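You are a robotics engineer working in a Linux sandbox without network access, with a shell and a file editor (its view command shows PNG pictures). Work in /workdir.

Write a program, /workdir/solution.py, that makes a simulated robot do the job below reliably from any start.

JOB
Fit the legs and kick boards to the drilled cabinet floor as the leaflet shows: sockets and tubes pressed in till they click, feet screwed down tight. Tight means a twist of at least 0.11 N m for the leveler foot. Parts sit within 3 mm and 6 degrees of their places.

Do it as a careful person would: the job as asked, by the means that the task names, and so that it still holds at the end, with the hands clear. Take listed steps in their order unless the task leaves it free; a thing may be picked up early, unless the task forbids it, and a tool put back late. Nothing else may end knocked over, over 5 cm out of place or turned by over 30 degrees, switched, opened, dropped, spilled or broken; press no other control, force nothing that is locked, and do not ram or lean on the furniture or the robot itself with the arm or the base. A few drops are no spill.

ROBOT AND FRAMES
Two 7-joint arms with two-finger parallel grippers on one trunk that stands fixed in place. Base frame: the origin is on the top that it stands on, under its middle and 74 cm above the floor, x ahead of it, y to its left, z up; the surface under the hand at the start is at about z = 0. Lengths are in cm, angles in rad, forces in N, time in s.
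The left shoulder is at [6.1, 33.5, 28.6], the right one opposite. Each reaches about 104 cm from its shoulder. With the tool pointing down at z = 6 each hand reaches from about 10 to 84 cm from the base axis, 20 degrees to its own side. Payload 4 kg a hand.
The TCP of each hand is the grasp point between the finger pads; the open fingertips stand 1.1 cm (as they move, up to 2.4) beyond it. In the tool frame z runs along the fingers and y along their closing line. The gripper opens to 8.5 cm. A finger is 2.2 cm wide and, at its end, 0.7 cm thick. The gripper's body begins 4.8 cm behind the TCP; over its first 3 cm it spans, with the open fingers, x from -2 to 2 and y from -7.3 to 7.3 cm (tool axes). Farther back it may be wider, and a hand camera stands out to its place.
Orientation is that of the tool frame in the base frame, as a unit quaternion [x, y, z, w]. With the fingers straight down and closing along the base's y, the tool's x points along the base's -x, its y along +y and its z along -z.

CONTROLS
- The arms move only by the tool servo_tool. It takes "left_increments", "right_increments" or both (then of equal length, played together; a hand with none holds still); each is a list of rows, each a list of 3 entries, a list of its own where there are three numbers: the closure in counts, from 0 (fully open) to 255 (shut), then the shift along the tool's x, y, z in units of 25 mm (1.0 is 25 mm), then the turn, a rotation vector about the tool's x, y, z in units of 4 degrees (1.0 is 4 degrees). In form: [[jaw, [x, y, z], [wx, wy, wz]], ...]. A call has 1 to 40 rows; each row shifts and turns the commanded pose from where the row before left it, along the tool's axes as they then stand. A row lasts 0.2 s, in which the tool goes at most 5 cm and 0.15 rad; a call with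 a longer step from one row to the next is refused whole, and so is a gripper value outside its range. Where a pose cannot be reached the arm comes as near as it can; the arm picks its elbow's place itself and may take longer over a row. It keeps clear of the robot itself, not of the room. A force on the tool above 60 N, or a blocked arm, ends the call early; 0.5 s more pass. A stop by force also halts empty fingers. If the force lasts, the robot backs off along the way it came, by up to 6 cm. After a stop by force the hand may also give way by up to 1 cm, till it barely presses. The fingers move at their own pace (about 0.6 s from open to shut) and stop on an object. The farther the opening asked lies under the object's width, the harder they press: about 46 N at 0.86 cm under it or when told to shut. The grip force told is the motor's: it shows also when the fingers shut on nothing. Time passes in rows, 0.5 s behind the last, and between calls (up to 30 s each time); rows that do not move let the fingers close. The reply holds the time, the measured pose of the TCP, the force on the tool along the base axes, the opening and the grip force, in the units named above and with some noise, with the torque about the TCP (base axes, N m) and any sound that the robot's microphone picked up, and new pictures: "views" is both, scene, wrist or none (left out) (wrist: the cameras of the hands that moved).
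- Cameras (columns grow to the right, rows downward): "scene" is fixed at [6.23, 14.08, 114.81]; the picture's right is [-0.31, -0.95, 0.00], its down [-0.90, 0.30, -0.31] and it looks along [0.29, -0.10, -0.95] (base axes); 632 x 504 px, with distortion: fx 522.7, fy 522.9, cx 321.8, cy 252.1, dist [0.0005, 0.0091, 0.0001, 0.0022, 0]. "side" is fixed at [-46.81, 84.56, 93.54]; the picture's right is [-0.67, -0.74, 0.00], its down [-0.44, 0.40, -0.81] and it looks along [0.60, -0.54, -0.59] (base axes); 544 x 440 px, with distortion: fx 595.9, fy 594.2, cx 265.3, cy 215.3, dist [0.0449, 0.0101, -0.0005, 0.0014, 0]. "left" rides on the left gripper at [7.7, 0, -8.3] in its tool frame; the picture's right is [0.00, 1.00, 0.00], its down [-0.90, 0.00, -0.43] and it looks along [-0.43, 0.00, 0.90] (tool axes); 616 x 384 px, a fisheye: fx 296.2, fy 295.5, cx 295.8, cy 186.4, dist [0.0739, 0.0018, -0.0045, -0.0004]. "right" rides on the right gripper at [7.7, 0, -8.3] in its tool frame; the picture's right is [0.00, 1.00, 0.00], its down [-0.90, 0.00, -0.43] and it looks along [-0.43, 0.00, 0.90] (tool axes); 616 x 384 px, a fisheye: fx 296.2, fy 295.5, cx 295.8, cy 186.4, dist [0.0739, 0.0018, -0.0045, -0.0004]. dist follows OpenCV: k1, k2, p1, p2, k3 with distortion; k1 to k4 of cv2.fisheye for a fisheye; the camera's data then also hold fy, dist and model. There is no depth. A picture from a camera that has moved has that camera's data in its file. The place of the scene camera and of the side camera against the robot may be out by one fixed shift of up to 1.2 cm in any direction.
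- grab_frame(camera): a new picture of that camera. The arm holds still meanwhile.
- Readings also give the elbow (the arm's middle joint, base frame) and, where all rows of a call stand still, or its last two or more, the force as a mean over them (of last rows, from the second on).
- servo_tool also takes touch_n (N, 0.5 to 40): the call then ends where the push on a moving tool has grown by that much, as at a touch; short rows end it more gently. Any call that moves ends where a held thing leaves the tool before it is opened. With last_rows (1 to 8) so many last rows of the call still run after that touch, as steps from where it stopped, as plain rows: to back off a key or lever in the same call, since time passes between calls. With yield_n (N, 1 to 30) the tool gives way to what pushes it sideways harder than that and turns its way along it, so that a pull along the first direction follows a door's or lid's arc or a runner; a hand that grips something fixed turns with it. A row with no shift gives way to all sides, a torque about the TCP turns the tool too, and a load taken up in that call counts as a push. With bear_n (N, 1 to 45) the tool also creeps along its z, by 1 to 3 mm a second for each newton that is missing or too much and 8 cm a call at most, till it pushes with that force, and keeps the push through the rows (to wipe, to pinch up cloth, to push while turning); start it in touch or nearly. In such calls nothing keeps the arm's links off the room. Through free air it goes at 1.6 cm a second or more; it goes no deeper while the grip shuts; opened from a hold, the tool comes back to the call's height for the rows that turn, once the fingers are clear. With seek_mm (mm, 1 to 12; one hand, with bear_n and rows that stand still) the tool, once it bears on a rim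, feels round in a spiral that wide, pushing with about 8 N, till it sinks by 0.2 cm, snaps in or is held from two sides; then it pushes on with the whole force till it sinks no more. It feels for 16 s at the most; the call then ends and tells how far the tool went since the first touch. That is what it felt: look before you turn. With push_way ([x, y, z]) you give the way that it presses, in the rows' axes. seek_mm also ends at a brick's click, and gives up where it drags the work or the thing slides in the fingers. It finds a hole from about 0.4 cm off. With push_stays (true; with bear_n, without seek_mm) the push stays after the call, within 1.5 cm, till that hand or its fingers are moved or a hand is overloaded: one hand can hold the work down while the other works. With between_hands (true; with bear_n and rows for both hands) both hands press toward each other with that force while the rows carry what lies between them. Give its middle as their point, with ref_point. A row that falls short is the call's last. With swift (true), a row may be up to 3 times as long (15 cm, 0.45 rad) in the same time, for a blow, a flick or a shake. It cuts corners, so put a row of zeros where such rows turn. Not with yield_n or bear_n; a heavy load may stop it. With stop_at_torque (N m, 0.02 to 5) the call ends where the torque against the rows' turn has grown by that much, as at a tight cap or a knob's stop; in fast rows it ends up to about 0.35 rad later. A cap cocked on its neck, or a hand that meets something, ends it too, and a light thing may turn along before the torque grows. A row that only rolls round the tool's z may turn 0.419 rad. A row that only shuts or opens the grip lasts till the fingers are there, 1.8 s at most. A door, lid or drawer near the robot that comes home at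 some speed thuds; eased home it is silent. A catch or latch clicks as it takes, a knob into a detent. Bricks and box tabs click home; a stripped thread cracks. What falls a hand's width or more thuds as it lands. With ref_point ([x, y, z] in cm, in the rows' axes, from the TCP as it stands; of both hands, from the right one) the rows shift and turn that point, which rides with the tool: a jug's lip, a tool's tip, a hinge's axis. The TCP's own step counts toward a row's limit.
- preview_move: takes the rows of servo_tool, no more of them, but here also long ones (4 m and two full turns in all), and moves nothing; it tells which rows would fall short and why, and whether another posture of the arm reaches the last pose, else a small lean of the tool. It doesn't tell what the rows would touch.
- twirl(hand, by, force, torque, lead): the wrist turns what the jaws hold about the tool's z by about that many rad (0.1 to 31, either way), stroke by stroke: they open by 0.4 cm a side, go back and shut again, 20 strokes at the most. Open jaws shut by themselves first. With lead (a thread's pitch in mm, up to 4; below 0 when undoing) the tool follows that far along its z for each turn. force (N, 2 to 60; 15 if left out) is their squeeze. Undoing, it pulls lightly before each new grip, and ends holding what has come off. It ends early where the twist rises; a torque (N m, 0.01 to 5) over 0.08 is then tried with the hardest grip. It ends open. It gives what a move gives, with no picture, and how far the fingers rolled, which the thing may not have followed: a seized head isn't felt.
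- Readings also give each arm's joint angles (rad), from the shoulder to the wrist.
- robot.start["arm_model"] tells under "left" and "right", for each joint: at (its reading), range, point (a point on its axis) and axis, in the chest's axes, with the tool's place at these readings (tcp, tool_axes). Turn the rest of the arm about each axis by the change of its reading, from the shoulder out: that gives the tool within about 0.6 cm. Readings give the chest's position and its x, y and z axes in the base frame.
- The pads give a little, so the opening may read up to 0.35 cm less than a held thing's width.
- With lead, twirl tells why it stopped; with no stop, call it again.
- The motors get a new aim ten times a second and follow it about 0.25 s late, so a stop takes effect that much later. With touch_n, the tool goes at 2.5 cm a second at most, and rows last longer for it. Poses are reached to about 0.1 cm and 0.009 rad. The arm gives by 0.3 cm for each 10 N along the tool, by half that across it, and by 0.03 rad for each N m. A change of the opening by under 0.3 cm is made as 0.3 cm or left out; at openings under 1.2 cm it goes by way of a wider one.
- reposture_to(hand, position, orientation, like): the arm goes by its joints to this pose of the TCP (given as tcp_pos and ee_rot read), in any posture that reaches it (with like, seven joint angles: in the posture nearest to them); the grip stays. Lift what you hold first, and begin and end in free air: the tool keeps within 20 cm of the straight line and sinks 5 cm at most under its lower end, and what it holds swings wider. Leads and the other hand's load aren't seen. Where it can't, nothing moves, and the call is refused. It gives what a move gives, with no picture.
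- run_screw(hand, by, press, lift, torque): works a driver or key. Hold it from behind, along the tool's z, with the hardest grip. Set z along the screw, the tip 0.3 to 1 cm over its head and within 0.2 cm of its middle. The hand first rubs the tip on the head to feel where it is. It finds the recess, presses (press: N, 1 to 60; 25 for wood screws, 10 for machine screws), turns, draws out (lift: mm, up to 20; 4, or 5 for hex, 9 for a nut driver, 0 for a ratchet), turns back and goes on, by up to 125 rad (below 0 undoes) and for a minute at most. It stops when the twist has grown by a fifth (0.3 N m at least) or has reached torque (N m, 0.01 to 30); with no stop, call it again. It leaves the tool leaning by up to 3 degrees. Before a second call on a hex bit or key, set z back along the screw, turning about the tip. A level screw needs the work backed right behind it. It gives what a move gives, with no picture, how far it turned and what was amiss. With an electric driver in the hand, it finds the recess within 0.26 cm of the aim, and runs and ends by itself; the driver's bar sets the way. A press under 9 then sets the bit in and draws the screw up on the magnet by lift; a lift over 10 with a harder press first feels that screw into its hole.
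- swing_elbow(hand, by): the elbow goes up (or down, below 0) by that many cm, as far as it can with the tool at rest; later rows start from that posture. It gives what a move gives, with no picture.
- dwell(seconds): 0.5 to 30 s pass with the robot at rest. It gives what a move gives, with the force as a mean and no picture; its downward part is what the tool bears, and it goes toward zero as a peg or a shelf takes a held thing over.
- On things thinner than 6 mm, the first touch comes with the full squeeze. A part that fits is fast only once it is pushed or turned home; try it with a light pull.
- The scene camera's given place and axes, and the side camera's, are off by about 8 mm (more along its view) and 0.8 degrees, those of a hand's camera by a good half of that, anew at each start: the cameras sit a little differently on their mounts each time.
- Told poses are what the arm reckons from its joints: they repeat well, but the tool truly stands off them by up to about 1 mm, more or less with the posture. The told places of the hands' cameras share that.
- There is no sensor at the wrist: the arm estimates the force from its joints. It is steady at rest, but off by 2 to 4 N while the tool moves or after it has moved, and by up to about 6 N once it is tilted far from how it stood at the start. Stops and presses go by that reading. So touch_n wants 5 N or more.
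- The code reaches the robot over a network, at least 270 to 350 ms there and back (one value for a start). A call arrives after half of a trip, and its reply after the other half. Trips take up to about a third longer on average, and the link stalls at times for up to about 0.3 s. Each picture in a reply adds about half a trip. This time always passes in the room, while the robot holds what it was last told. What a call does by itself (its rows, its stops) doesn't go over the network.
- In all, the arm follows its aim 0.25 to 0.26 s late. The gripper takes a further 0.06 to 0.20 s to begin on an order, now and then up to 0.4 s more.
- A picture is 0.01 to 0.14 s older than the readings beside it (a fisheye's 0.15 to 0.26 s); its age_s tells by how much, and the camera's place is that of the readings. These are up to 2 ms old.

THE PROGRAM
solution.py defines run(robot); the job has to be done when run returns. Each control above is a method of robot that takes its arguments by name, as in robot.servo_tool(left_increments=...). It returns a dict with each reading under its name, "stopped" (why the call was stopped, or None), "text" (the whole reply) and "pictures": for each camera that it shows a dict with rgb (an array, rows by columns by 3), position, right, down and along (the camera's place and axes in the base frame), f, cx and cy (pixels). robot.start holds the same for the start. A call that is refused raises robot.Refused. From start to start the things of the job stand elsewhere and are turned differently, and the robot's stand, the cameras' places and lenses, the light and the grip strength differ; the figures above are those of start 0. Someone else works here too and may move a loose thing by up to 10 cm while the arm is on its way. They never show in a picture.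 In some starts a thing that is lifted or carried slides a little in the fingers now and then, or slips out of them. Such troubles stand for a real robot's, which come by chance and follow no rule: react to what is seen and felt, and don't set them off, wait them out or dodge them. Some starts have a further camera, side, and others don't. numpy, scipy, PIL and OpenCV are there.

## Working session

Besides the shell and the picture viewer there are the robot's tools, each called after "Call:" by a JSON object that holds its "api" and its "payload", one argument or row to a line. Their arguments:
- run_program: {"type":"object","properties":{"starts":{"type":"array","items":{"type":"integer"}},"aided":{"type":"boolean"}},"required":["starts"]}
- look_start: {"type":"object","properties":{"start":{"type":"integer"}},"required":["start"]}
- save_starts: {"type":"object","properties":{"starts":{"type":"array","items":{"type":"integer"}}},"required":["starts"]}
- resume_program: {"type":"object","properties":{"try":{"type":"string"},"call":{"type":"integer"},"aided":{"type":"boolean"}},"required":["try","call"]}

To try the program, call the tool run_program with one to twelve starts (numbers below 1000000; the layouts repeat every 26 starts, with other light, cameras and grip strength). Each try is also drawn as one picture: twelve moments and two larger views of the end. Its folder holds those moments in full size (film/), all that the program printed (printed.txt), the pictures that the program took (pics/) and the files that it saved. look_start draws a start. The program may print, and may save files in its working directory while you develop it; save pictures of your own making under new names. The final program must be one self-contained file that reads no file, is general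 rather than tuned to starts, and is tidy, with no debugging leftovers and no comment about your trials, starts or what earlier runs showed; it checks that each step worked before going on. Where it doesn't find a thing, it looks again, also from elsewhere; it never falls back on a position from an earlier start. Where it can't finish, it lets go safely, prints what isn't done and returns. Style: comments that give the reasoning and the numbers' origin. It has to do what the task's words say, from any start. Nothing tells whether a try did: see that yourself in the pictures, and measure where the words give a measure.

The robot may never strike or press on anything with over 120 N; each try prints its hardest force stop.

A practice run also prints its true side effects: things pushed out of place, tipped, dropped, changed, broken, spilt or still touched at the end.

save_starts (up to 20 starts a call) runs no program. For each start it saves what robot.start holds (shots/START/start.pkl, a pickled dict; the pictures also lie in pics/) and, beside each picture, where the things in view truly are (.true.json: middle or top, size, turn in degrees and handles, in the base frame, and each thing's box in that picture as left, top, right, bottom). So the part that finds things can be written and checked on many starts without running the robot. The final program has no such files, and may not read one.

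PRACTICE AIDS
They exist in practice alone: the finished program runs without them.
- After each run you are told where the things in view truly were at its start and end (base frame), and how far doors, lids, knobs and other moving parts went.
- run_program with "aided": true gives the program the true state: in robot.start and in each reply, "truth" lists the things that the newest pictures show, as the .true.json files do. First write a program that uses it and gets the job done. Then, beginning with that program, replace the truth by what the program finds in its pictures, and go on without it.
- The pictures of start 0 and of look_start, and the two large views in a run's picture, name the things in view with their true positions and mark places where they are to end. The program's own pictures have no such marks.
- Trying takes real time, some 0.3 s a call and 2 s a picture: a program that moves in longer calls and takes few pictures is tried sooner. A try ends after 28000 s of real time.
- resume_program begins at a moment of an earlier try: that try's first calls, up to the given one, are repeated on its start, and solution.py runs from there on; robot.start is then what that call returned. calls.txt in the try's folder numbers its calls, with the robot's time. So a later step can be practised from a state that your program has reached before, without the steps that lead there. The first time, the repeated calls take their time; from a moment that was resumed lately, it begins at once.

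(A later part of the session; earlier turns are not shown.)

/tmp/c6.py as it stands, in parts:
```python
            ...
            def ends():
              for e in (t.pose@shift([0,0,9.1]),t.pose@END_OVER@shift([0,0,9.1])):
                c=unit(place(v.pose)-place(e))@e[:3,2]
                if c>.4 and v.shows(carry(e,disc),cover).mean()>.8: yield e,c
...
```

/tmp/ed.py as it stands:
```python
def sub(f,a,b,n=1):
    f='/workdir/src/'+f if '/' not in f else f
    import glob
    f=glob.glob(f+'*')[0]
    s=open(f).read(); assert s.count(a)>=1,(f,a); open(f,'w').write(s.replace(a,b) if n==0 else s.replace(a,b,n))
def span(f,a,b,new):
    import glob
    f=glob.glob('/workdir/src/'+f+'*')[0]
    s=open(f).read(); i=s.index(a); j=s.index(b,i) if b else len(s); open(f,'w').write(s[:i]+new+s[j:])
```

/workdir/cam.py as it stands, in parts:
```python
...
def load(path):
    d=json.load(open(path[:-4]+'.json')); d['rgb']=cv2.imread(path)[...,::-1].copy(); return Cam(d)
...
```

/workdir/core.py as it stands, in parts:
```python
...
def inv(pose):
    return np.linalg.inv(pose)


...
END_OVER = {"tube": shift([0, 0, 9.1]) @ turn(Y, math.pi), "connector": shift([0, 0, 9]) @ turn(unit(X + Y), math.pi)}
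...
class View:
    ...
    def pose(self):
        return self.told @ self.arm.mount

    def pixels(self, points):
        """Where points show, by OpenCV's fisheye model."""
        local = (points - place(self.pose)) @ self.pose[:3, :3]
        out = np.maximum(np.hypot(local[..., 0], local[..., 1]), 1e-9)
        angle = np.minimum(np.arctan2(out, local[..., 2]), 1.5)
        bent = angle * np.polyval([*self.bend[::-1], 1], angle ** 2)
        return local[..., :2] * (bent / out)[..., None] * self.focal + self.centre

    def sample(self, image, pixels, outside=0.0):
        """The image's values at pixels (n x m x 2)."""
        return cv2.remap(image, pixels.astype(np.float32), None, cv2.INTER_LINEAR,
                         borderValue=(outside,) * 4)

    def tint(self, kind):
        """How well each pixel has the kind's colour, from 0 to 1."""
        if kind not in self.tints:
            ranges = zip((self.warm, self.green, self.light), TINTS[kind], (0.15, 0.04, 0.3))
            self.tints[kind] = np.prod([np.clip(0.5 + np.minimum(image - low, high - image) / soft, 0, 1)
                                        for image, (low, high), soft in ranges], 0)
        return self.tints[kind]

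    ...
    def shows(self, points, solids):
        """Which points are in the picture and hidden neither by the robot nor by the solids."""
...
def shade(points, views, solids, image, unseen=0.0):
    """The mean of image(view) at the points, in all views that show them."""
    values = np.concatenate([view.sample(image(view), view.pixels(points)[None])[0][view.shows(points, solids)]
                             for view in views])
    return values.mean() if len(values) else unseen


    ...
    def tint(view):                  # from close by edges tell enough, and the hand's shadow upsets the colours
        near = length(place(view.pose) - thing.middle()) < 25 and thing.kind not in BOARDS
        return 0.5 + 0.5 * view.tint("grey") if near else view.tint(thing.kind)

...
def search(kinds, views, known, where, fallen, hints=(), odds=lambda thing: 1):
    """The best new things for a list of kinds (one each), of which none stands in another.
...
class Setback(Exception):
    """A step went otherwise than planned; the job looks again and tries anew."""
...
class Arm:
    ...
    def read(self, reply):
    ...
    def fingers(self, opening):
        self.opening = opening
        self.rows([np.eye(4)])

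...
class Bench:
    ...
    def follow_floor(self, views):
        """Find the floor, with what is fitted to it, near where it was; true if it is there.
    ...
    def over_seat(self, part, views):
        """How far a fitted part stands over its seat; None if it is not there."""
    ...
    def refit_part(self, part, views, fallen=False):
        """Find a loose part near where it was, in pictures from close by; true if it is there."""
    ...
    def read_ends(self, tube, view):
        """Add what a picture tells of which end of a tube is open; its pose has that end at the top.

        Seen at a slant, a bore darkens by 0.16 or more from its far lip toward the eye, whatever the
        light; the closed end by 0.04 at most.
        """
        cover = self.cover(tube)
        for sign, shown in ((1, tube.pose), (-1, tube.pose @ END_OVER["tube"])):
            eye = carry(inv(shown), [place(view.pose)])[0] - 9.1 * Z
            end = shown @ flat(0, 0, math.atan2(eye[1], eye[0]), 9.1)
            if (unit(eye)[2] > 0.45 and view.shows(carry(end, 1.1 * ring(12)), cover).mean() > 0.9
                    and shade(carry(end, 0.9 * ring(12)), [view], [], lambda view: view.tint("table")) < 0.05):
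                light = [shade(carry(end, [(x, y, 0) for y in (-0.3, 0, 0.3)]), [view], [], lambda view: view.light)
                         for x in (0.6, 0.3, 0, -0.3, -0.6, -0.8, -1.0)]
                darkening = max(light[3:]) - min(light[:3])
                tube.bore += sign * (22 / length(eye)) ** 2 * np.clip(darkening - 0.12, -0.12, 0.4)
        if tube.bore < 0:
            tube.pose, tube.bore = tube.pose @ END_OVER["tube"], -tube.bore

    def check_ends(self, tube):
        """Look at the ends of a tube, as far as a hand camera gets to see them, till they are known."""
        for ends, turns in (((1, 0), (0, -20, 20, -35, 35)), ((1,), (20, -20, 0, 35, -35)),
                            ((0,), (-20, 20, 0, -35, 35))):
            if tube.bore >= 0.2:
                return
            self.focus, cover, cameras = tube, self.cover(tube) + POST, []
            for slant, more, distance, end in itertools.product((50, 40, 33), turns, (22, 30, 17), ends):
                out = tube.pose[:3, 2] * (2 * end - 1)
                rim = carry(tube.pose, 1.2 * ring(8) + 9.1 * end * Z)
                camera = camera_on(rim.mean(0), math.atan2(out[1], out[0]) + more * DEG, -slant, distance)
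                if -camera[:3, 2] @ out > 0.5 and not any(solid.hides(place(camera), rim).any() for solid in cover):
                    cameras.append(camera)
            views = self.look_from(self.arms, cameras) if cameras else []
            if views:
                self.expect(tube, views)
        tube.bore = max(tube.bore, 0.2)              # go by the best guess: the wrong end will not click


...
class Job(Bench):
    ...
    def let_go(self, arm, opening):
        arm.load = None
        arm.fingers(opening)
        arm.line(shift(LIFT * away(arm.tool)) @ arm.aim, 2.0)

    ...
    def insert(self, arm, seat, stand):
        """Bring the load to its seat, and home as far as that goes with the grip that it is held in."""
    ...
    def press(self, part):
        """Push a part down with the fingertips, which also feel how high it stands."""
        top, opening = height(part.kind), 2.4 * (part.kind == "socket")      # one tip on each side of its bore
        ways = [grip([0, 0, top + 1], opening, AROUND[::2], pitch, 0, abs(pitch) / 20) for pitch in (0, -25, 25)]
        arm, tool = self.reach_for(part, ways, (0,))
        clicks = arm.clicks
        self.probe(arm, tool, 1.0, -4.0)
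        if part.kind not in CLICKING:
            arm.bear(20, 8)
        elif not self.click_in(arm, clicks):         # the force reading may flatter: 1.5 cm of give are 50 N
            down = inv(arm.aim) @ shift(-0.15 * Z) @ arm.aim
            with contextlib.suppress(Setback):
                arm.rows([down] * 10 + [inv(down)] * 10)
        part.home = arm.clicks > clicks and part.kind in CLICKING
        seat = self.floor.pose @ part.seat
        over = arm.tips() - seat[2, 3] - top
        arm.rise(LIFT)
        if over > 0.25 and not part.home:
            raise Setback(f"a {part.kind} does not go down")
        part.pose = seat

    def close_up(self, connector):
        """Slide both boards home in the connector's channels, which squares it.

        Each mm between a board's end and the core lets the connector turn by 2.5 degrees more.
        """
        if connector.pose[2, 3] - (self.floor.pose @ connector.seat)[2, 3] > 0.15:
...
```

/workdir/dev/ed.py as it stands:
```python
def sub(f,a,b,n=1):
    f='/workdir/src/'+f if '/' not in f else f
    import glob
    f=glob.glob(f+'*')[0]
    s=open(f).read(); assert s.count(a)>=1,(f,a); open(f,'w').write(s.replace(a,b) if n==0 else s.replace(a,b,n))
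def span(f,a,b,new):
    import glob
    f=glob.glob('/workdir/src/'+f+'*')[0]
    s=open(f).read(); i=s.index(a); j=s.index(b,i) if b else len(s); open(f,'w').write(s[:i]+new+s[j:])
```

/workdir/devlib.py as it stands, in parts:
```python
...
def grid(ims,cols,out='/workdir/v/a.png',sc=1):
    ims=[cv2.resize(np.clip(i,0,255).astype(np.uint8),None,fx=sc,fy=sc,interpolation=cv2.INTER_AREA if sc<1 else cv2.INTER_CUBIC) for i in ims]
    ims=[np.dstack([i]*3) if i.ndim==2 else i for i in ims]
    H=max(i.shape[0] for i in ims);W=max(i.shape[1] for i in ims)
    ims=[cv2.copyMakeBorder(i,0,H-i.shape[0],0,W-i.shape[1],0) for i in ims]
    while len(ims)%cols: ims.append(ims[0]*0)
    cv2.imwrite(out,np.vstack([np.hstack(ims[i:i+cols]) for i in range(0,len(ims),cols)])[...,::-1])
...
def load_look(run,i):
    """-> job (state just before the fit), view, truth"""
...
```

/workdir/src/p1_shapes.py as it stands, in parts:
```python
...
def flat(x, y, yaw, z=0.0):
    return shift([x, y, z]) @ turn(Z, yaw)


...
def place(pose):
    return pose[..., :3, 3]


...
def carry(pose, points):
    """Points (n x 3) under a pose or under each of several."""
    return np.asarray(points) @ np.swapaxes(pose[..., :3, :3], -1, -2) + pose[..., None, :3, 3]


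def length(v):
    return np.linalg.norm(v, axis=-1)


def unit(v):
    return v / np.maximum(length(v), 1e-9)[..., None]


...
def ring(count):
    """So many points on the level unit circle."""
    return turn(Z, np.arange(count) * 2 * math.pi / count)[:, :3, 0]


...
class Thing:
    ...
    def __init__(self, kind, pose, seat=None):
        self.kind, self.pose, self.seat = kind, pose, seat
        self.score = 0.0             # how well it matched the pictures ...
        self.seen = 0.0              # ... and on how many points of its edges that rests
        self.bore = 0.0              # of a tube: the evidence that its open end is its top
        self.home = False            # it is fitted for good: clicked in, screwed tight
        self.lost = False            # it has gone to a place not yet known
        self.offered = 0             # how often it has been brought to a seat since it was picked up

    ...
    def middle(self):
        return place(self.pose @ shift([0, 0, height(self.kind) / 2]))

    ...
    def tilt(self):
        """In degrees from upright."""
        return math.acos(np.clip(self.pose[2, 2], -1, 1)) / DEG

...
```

View /workdir/v/a.png

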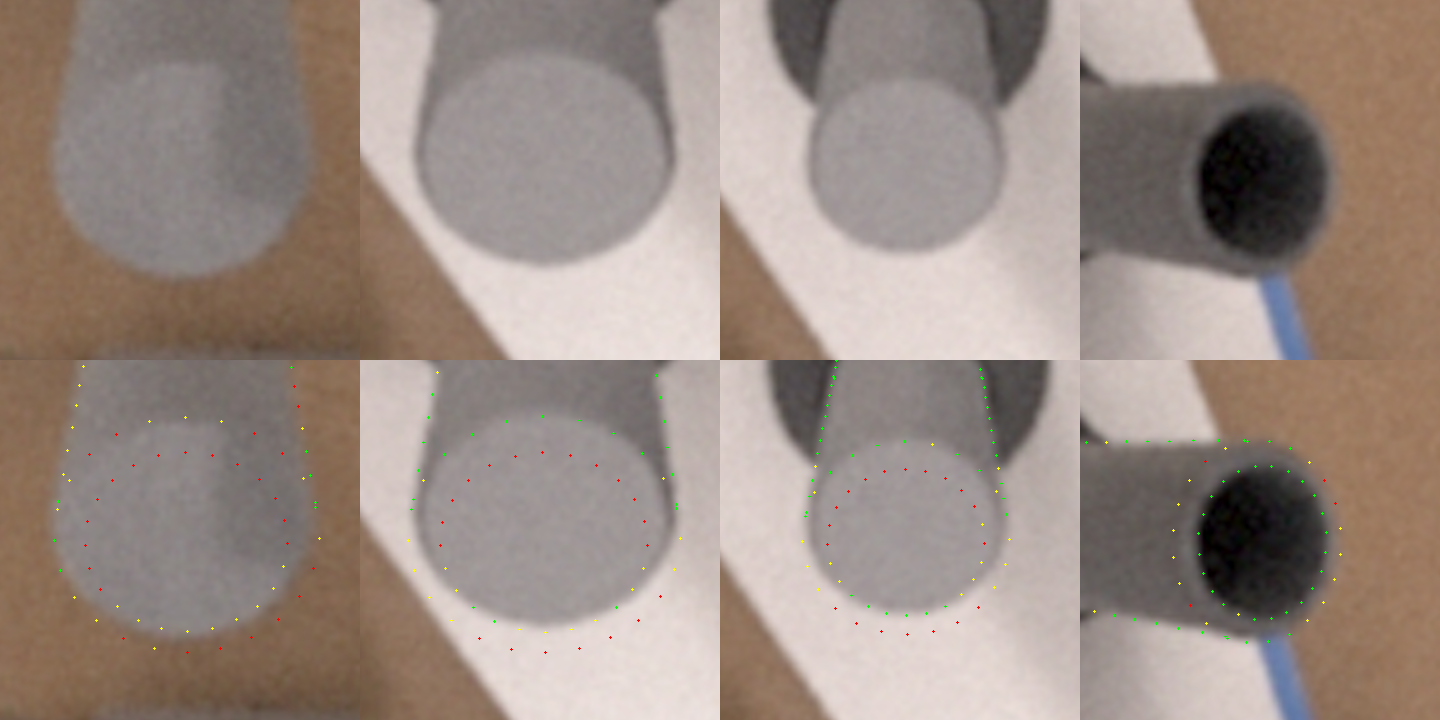

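```bash
cd /workdir && cat > dev/e1.py <<'EOF'
# dataset of tube-end readings from logged looks
import sys,os,re; sys.path.insert(0,'/workdir'); os.chdir('/tmp')
from devlib import *
import multiprocessing as mp
cv2.setNumThreads(1)
def cases():
    out=[]
    for f in sorted(glob.glob('/workdir/runs/02[2-8]*/log.txt')+glob.glob('/workdir/runs/033*/log.txt')):
        look=None; seen=set()
        for l in open(f):
            m=re.search(r'look (\d+) (left|right)',l)
            if m: look=int(m[1])
            m=re.search(r'ends \S+ -> \S+ \[([^\]]*)\]',l)
            if m and look>13 and look not in seen: seen.add(look); out.append((f.split('/')[-2],look,np.array(m[1].split(),float)))
    return out
def one(c):
    run,i,mid=c
    try: job,v,tr=load_look(run,i)
    except Exception as e: return []
    T=[p for p in job.parts if p.kind=='tube' and length(p.middle()-mid)<2]
    if not T: return []
    t=T[0]; job.read_ends=lambda *a:None
    if t.seat is not None: job.follow_floor([v]); job.over_seat(t,[v])
    elif not job.refit_part(t,[v]): return []
    cover=job.cover(t); res=[]
    for shown in (t.pose,t.pose@END_OVER['tube']):
        eye=carry(inv(shown),[place(v.pose)])[0]-9.1*Z; end=shown@flat(0,0,math.atan2(eye[1],eye[0]),9.1)
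        if unit(eye)[2]>0.45 and v.shows(carry(end,1.1*ring(12)),cover).mean()>0.9 and shade(carry(end,0.9*ring(12)),[v],[],lambda w:w.tint('table'))<0.05:
            L=lambda P:shade(carry(end,P),[v],[],lambda w:w.light)
            light=[L([(x,y,0) for y in (-.3,0,.3)]) for x in (0.6,0.3,0,-0.3,-0.6,-0.8,-1.0)]
            lip=[L([p]) for p in 1.15*ring(12)]
            c0=v.pixels(place(end)); r=int(max(length(v.pixels(carry(end,1.9*ring(8)))-c0)))
            im=cv2.warpAffine(v.rgb,np.float32([[40/r,0,40-c0[0]*40/r],[0,40/r,40-c0[1]*40/r]]),(80,80),flags=cv2.INTER_CUBIC)
            res.append(dict(run=run,i=i,light=light,lip=lip,im=im,d=length(eye),tilt=t.tilt()))
    return res
if __name__=='__main__':
    C=cases(); print(len(C))
    with mp.Pool(2) as P: R=sum(P.map(one,C),[])
    pickle.dump(R,open('/workdir/v/ends.pkl','wb')); print(len(R))
EOF
timeout 570 python3 dev/e1.py; cat > /tmp/e2.py <<'EOF'
import sys; sys.path.insert(0,'/workdir')
from devlib import *
R=pickle.load(open('/workdir/v/ends.pkl','rb'))
for r in R:
    l=r['light']; r['old']=max(l[3:])-min(l[:3]); r['new']=min(max(l[3:]),np.median(r['lip']))-min(l[:3]); r['short']=max(l[3:6])-min(l[:3])
R.sort(key=lambda r:r['new']); ims=[]
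for r in R:
    if 0.02<r['old'] and r['new']<0.45:
        im=(255*(np.clip(r['im'],0,255)/255)**.7).astype(np.uint8).copy(); cv2.putText(im,'%.2f %.2f'%(r['old'],r['new']),(1,10),0,.36,(255,255,0),1); cv2.putText(im,'%.2f'%(r['short']),(1,76),0,.36,(0,255,255),1); ims.append(im)
print(len(R),len(ims)); grid(ims[:96],16)
EOF
python3 /tmp/e2.py
```

```text
247
222
222 58
```

View /workdir/v/a.png

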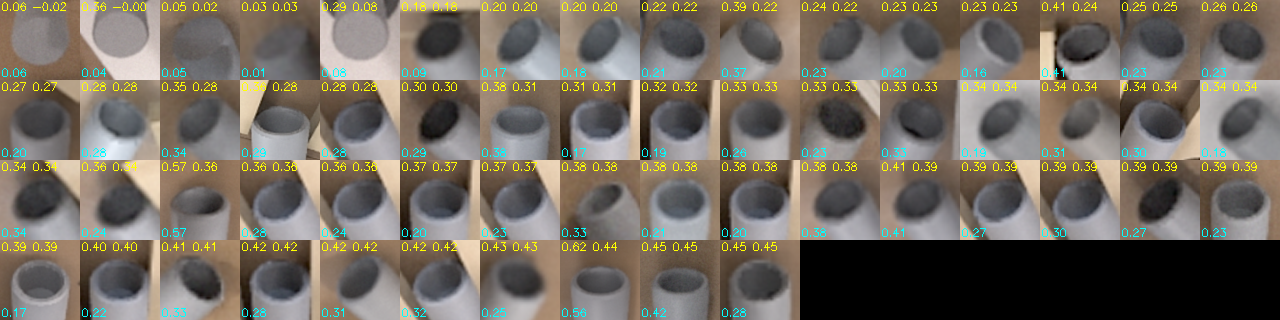

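```bash
cd /workdir && python3 - <<'EOF'
exec(open('/workdir/dev/ed.py').read())
sub('p6','''        Seen at a slant, a bore darkens by 0.16 or more from its far lip toward the eye, whatever the
        light; the closed end by 0.04 at most.
''','''        Seen at a slant, a bore darkens by 0.16 or more from its far lip toward the eye, whatever the
        light; the closed end by 0.08 at most. What is lighter than the lip lies behind the tube.
''')
sub('p6','''                darkening = max(light[3:]) - min(light[:3])
''','''                lip = np.median(view.sample(view.light, carry(end, 1.15 * ring(12))))
                darkening = min(max(light[3:]), lip) - min(light[:3])
''')
sub('p6','''            if tube.bore >= 0.2:
                return
''','''            if tube.bore >= 0.2 or tube.checked:
                return
''')
sub('p6','''        tube.bore = max(tube.bore, 0.2)              # go by the best guess: the wrong end will not click''',
'''        tube.checked = True          # go by the best guess: the wrong end will not click''')
sub('p1','''        self.home = False ''','''        self.checked = False         # ... and whether its ends have been looked at where it now is
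        self.home = False ''')
sub('p1',"the evidence that its open end is its top\n","the evidence that its open end is its top ...\n")
sub('p7','''        arm.load = None
        arm.fingers(opening)
''','''        arm.load, self.focus.checked = None, False
        arm.fingers(opening)
''')
sub('p7','''        if over > 0.25 and not part.home:
            raise Setback(f"a {part.kind} does not go down")
        part.pose = seat
''','''        if over > 0.25 and not part.home:
            if self.steps > 4:       # it is jammed, and is to be put in anew
                part.seat = None
            raise Setback(f"a {part.kind} does not go down")
        part.pose = seat
        if part.kind == "tube" and not part.home:    # either end goes right down, but only the closed one clicks
            part.pose, part.seat, part.bore = seat @ END_OVER["tube"], None, 2.0
            raise Setback("a tube does not click: it stands in its socket upside down")
''')
EOF
sed -n '/^class View/,/^def chart/p' src/p3* | grep -n "def " ; sed -n '/^def shade/,/^def colouring/p' src/p3*; sed -n '243,362p' runs/033_start624/log.txt | grep "load \|floor\|servo1[0-9]\|plan\|SETB\|repos" | sed -e 's/stopped in row \([0-9]*\) ([a-z]* hand): TOUCH.*/TOUCH r\1/' -e 's/  */ /g' -e 's/\[ /[/g' | cut -c1-140 | awk 'NR<22 || NR>34'
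```

```text
4:    def __init__(self, picture, arm, arms):
39:    def pose(self):
42:    def pixels(self, points):
50:    def sample(self, image, pixels, outside=0.0):
55:    def tint(self, kind):
63:    def covered(self, solids):
71:    def plain(self, known):
84:    def paint_outline(self, depth, points, distance):
91:    def paint(self, depth, solid):
95:    def paint_ball(self, middle, radius):
104:    def shows(self, points, solids):
121:def chart(view, plain, z):
def shade(points, views, solids, image, unseen=0.0):
    """The mean of image(view) at the points, in all views that show them."""
    values = np.concatenate([view.sample(image(view), view.pixels(points)[None])[0][view.shows(points, solids)]
                             for view in views])
    return values.mean() if len(values) else unseen


def colouring(thing, views, solids):
 plan right cost 2.4 grip 0.5 [45.76 0.31 1.4 ] -> [18.31 -6.94 6.82] seat tilt 0 z [0.52 -0.47 -0.71] [-0.63 -0.33 -0.71] open 5.4 4.199999
 #149 405s R repos at [52.3 -8.44 23.9 ] off [0.03 -0.01 0.03] F [-0.3 -0.8 -0.3] w 5.44 q [0.9 0.6 0. 1.6 0.8 1.2 -2.1] 
 #150 407s R repos at [44.12 1.78 9.74] off [0.03 -0.01 0. ] F [-0.7 -1. 1.4] w 5.44 q [1.2 0.9 0. 1.5 0.8 1.2 -2.4] 
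 #156 419s R repos at [32.39 -16.4 19.11] off [-0.02 0.01 0.02] F [-0.3 0.4 -0.8] w 2.81 q [0.8 0.5 -0.3 1.9 0.6 1.3 -1.6] 
 #157 424s R repos at [19.46 -6.31 13.51] off [0.03 -0.01 -0.01] F [-0.2 -1.7 -0.9] w 2.81 q [0.8 0.8 -0. 1.7 -0.2 1.5 -0.2] 
 floor True floor [26.14 2.21 0.82] tilt 0.0 sc 0.67 ERR [0.04 -0.09 -0.08] ttilt 0 dyaw -0.3 change [-0.03 -0.04 -0.04] [0.07 -0.04 -0.03]
 load tube [18.71 -6.84 11.62] tilt 0.5 sc 0.63 ERR [0.41 0.16 0.22] ttilt 1 change [0.11 0.13 -0.45] [0. 0.2 -0.2]
 #160 428s R servo10 {'touch_n': 6} at [19.07 -6.44 11.53] off [-0.04 -0.01 -1.39] F [-1.2 0.4 1.3] w 2.81 q TOUCH r4
 floor True floor [26.15 2.21 0.8 ] tilt 0.1 sc 0.71 ERR [0.05 -0.09 -0.1 ] ttilt 0 dyaw -0.3 change [0.01 -0. -0.02] [0.01 -0.01 -0. ]
 load tube [18.27 -6.97 9.93] tilt 0.2 sc 0.62 ERR [0.47 0.13 0.23] ttilt 0 change [-0.03 0. -0.02] [-0. 0. 0.]
 #164 433s R servo11 {'touch_n': 6} at [19.05 -6.42 11.5 ] off [-0.01 -0.02 -1.41] F [-0.5 0.1 0.1] w 2.81 q TOUCH r4
 floor True floor [26.14 2.25 0.81] tilt 0.1 sc 0.69 ERR [0.04 -0.05 -0.09] ttilt 0 dyaw -0.3 change [-0.01 0.04 0. ] [0. 0.02 0.03]
 load tube [18.31 -6.91 9.88] tilt 0.4 sc 0.67 ERR [0.51 0.09 0.18] ttilt 0 change [0.11 0.01 0. ] [0.2 0.2 -0.2]
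 #168 438s R servo10 {'touch_n': 6} at [19.01 -6.48 11.49] off [0.08 0.05 -1.31] F [-0.4 -1.1 1.1] w 2.81 q TOUCH r4
 floor True floor [26.15 2.23 0.8 ] tilt 0.1 sc 0.71 ERR [0.05 -0.07 -0.1 ] ttilt 0 dyaw -0.2 change [0.02 -0.02 -0. ] [-0. -0. 0.06]
 load tube [18.36 -7. 9.96] tilt 0.5 sc 0.65 ERR [0.56 0.1 0.16] ttilt 0 change [0. 0.04 -0.01] [0. 0.1 -0. ]
 #172 442s R servo10 {'touch_n': 6} at [18.96 -6.26 11.51] off [-0.06 -0.06 -1.34] F [-0.7 0.2 0.2] w 2.81 q TOUCH r5
 floor True floor [26.13 2.22 0.8 ] tilt 0.1 sc 0.70 ERR [0.03 -0.08 -0.1 ] ttilt 0 dyaw -0.3 change [-0.02 -0.01 -0. ] [0. 0. -0.05]
 load tube [18.27 -6.83 9.92] tilt 0.4 sc 0.63 ERR [0.57 0.07 0.22] ttilt 1 change [-0. 0.01 0. ] [0.2 0. -0.2]
 #176 447s R servo10 {'touch_n': 6} at [18.83 -6.56 11.5 ] off [0.03 0.02 -1.33] F [-1.5 -0.4 1.2] w 2.81 q TOUCH r4
 floor True floor [26.16 2.25 0.81] tilt 0.1 sc 0.72 ERR [0.06 -0.05 -0.09] ttilt 0 dyaw -0.3 change [0.03 0.03 0. ] [-0. -0. -0.03]
 #197 472s R servo11 {'touch_n': 6} at [18.82 -6.18 11.5 ] off [-0.01 -0.02 -1.35] F [-2. -0.5 0.8] w 2.81 q TOUCH r4
 floor True floor [26.13 2.23 0.82] tilt 0.0 sc 0.72 ERR [0.03 -0.07 -0.08] ttilt 0 dyaw -0.3 change [-0. -0.01 0.01] [-0.01 0.03 -0. ]
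 load tube [18.12 -6.74 9.95] tilt 0.3 sc 0.67 ERR [0.52 0.06 0.25] ttilt 1 change [-0. -0.04 -0.01] [-0. -0. 0.1]
 #201 477s R servo10 {'touch_n': 6} at [18.89 -6.69 11.49] off [-0.06 -0.02 -1.34] F [-1.8 -0.5 1. ] w 2.81 q TOUCH r4
 floor True floor [26.13 2.22 0.82] tilt 0.0 sc 0.70 ERR [0.03 -0.08 -0.08] ttilt 0 dyaw -0.3 change [0. -0.01 0. ] [-0.01 -0.02 -0.03]
 load tube [18.04 -7.26 9.84] tilt 0.4 sc 0.71 ERR [0.34 0.04 0.14] ttilt 1 change [-0.03 0.01 0.15] [0.2 -0. -0.2]
 #205 483s R servo11 {'touch_n': 6} at [19.26 -6.2 11.22] off [-0.06 0.02 -0.98] F [0.6 0.4 -0.2] w 2.81 q TOUCH r7
 floor True floor [26.13 2.23 0.81] tilt 0.0 sc 0.71 ERR [0.03 -0.07 -0.09] ttilt 0 dyaw -0.2 change [-0. 0.01 -0.01] [0.01 -0. 0.07]
 load tube [18.38 -6.79 9.91] tilt 0.3 sc 0.62 ERR [0.38 0.11 0.11] ttilt 0 change [0.04 0.01 0.02] [-0.1 -0.1 0.1]
 #210 489s R servo11 {'touch_n': 6} at [18.81 -6.38 11.51] off [-0.02 -0.03 -1.24] F [-1.2 -1.1 0.7] w 2.81 q TOUCH r5
 floor True floor [26.14 2.24 0.81] tilt 0.1 sc 0.70 ERR [0.04 -0.06 -0.09] ttilt 0 dyaw -0.3 change [0.01 0.01 0. ] [0.01 -0.01 -0.04]
 load tube [18. -6.97 9.98] tilt 0.2 sc 0.62 ERR [0.4 0.03 0.18] ttilt 1 change [-0.03 0. -0.02] [0. 0.1 -0. ]
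 #214 494s R servo10 {'touch_n': 6} at [19.17 -6.68 11.5 ] off [0.03 0.06 -1.27] F [-1.7 0. 1.5] w 2.81 q TOUCH r5
 !! SETBACK a tube does not go in
 #217 498s R repos at [18.6 -6. 13.2] off [0.03 -0.04 0.03] F [-1. -1. 0.9] w 2.81 q [1.1 0.8 -0. 1.6 -0. 1.5 -0.1] 
 floor True floor [26.12 2.27 0.86] tilt 0.1 sc 0.67 ERR [0.02 -0.03 -0.04] ttilt 0 dyaw -0.0 change [-0.02 0.03 0.05] [0.01 0.03 0.23]
 load tube [18.01 -7.16 11.08] tilt 0.3 sc 0.69 ERR [0.11 0.04 -0.02] ttilt 0 change [-0.13 -0.01 0.34] [-0.1 0.1 0.1]
 #220 504s R servo10 {'touch_n': 6} at [18.92 -5.76 10.45] off [-0.04 -0.03 -0.03] F [-1.2 0.1 0.8] w 2.81 q 
```

```bash
cd /workdir; ls; wc -l src/*; cat solution.py | head -20
```

```text
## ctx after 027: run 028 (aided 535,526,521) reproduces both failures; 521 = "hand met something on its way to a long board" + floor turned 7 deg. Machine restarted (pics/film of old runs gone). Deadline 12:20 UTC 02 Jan
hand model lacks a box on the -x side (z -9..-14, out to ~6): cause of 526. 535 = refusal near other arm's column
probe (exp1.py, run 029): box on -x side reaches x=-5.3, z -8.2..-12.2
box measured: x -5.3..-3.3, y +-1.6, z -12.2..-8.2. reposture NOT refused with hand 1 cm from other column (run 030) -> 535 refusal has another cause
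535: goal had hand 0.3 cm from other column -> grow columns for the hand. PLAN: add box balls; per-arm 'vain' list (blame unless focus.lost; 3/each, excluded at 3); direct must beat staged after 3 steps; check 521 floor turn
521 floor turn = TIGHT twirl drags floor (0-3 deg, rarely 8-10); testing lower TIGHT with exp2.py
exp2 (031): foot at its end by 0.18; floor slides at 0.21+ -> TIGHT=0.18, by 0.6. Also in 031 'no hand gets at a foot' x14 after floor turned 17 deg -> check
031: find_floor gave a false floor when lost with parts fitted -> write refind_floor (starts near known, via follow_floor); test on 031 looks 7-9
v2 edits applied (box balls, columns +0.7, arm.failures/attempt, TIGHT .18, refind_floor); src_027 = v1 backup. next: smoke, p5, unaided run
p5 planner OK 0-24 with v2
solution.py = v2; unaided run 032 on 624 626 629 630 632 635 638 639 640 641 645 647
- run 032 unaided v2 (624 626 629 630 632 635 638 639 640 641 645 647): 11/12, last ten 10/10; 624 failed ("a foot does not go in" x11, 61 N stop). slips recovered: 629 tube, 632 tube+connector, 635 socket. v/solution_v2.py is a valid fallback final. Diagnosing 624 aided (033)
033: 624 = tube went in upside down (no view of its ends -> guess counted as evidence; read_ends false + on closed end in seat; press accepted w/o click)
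__pycache__
build.sh
cam.py
collect.py
core.py
ctx.sh
dev
dev.py
devlib.py
exp1.py
exp2.py
kin.py
layouts.py
lg.sh
mont.py
pics
rect.py
res.sh
runs
shots
sm.sh
solution.py
src
src_016
src_019
src_024
src_027
st.sh
start0
survey.py
survey2.py
v
xlib.py
    22 src/p0_head.py
   312 src/p1_shapes.py
   119 src/p2_arm.py
   567 src/p3_vision.py
   284 src/p4_motion.py
   234 src/p5_plan.py
   353 src/p6_bench.py
   518 src/p7_job.py
  2409 total
import sys; sys.path.insert(0,'/workdir')
import dev, core
def run(robot): dev.main(robot)
```

```bash
cd /workdir; grep -n "def read_ends" -A48 src/p6*.py; diff <(cat src/p*.py) v/solution_v2.py
```

```text
317:    def read_ends(self, tube, view):
318-        """Add what a picture tells of which end of a tube is open; its pose has that end at the top.
319-
320-        Seen at a slant, a bore darkens by 0.16 or more from its far lip toward the eye, whatever the
321-        light; the closed end by 0.08 at most. What is lighter than the lip lies behind the tube.
322-        """
323-        cover = self.cover(tube)
324-        for sign, shown in ((1, tube.pose), (-1, tube.pose @ END_OVER["tube"])):
325-            eye = carry(inv(shown), [place(view.pose)])[0] - 9.1 * Z
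326-            end = shown @ flat(0, 0, math.atan2(eye[1], eye[0]), 9.1)
327-            if (unit(eye)[2] > 0.45 and view.shows(carry(end, 1.1 * ring(12)), cover).mean() > 0.9
328-                    and shade(carry(end, 0.9 * ring(12)), [view], [], lambda view: view.tint("table")) < 0.05):
329-                light = [shade(carry(end, [(x, y, 0) for y in (-0.3, 0, 0.3)]), [view], [], lambda view: view.light)
330-                         for x in (0.6, 0.3, 0, -0.3, -0.6, -0.8, -1.0)]
331-                lip = np.median(view.sample(view.light, carry(end, 1.15 * ring(12))))
332-                darkening = min(max(light[3:]), lip) - min(light[:3])
333-                tube.bore += sign * (22 / length(eye)) ** 2 * np.clip(darkening - 0.12, -0.12, 0.4)
334-        if tube.bore < 0:
335-            tube.pose, tube.bore = tube.pose @ END_OVER["tube"], -tube.bore
336-
337-    def check_ends(self, tube):
338-        """Look at the ends of a tube, as far as a hand camera gets to see them, till they are known."""
339-        for ends, turns in (((1, 0), (0, -20, 20, -35, 35)), ((1,), (20, -20, 0, 35, -35)),
340-                            ((0,), (-20, 20, 0, -35, 35))):
341-            if tube.bore >= 0.2 or tube.checked:
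342-                return
343-            self.focus, cover, cameras = tube, self.cover(tube) + POST, []
344-            for slant, more, distance, end in itertools.product((50, 40, 33), turns, (22, 30, 17), ends):
345-                out = tube.pose[:3, 2] * (2 * end - 1)
346-                rim = carry(tube.pose, 1.2 * ring(8) + 9.1 * end * Z)
347-                camera = camera_on(rim.mean(0), math.atan2(out[1], out[0]) + more * DEG, -slant, distance)
348-                if -camera[:3, 2] @ out > 0.5 and not any(solid.hides(place(camera), rim).any() for solid in cover):
349-                    cameras.append(camera)
350-            views = self.look_from(self.arms, cameras) if cameras else []
351-            if views:
352-                self.expect(tube, views)
353-        tube.checked = True          # go by the best guess: the wrong end will not click
256,257c256
<         self.bore = 0.0              # of a tube: the evidence that its open end is its top ...
<         self.checked = False         # ... and whether its ends have been looked at where it now is
---
>         self.bore = 0.0              # of a tube: the evidence that its open end is its top
1859c1858
<         light; the closed end by 0.08 at most. What is lighter than the lip lies behind the tube.
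---
>         light; the closed end by 0.04 at most.
1869,1870c1868
<                 lip = np.median(view.sample(view.light, carry(end, 1.15 * ring(12))))
<                 darkening = min(max(light[3:]), lip) - min(light[:3])
---
>                 darkening = max(light[3:]) - min(light[:3])
1879c1877
<             if tube.bore >= 0.2 or tube.checked:
---
>             if tube.bore >= 0.2:
1891c1889
<         tube.checked = True          # go by the best guess: the wrong end will not click
---
>         tube.bore = max(tube.bore, 0.2)              # go by the best guess: the wrong end will not click
2077c2075
<         arm.load, self.focus.checked = None, False
---
>         arm.load = None
2300,2301d2297
<             if self.steps > 4:       # it is jammed, and is to be put in anew
<                 part.seat = None
2304,2306d2299
<         if part.kind == "tube" and not part.home:    # either end goes right down, but only the closed one clicks
<             part.pose, part.seat, part.bore = seat @ END_OVER["tube"], None, 2.0
<             raise Setback("a tube does not click: it stands in its socket upside down")
```

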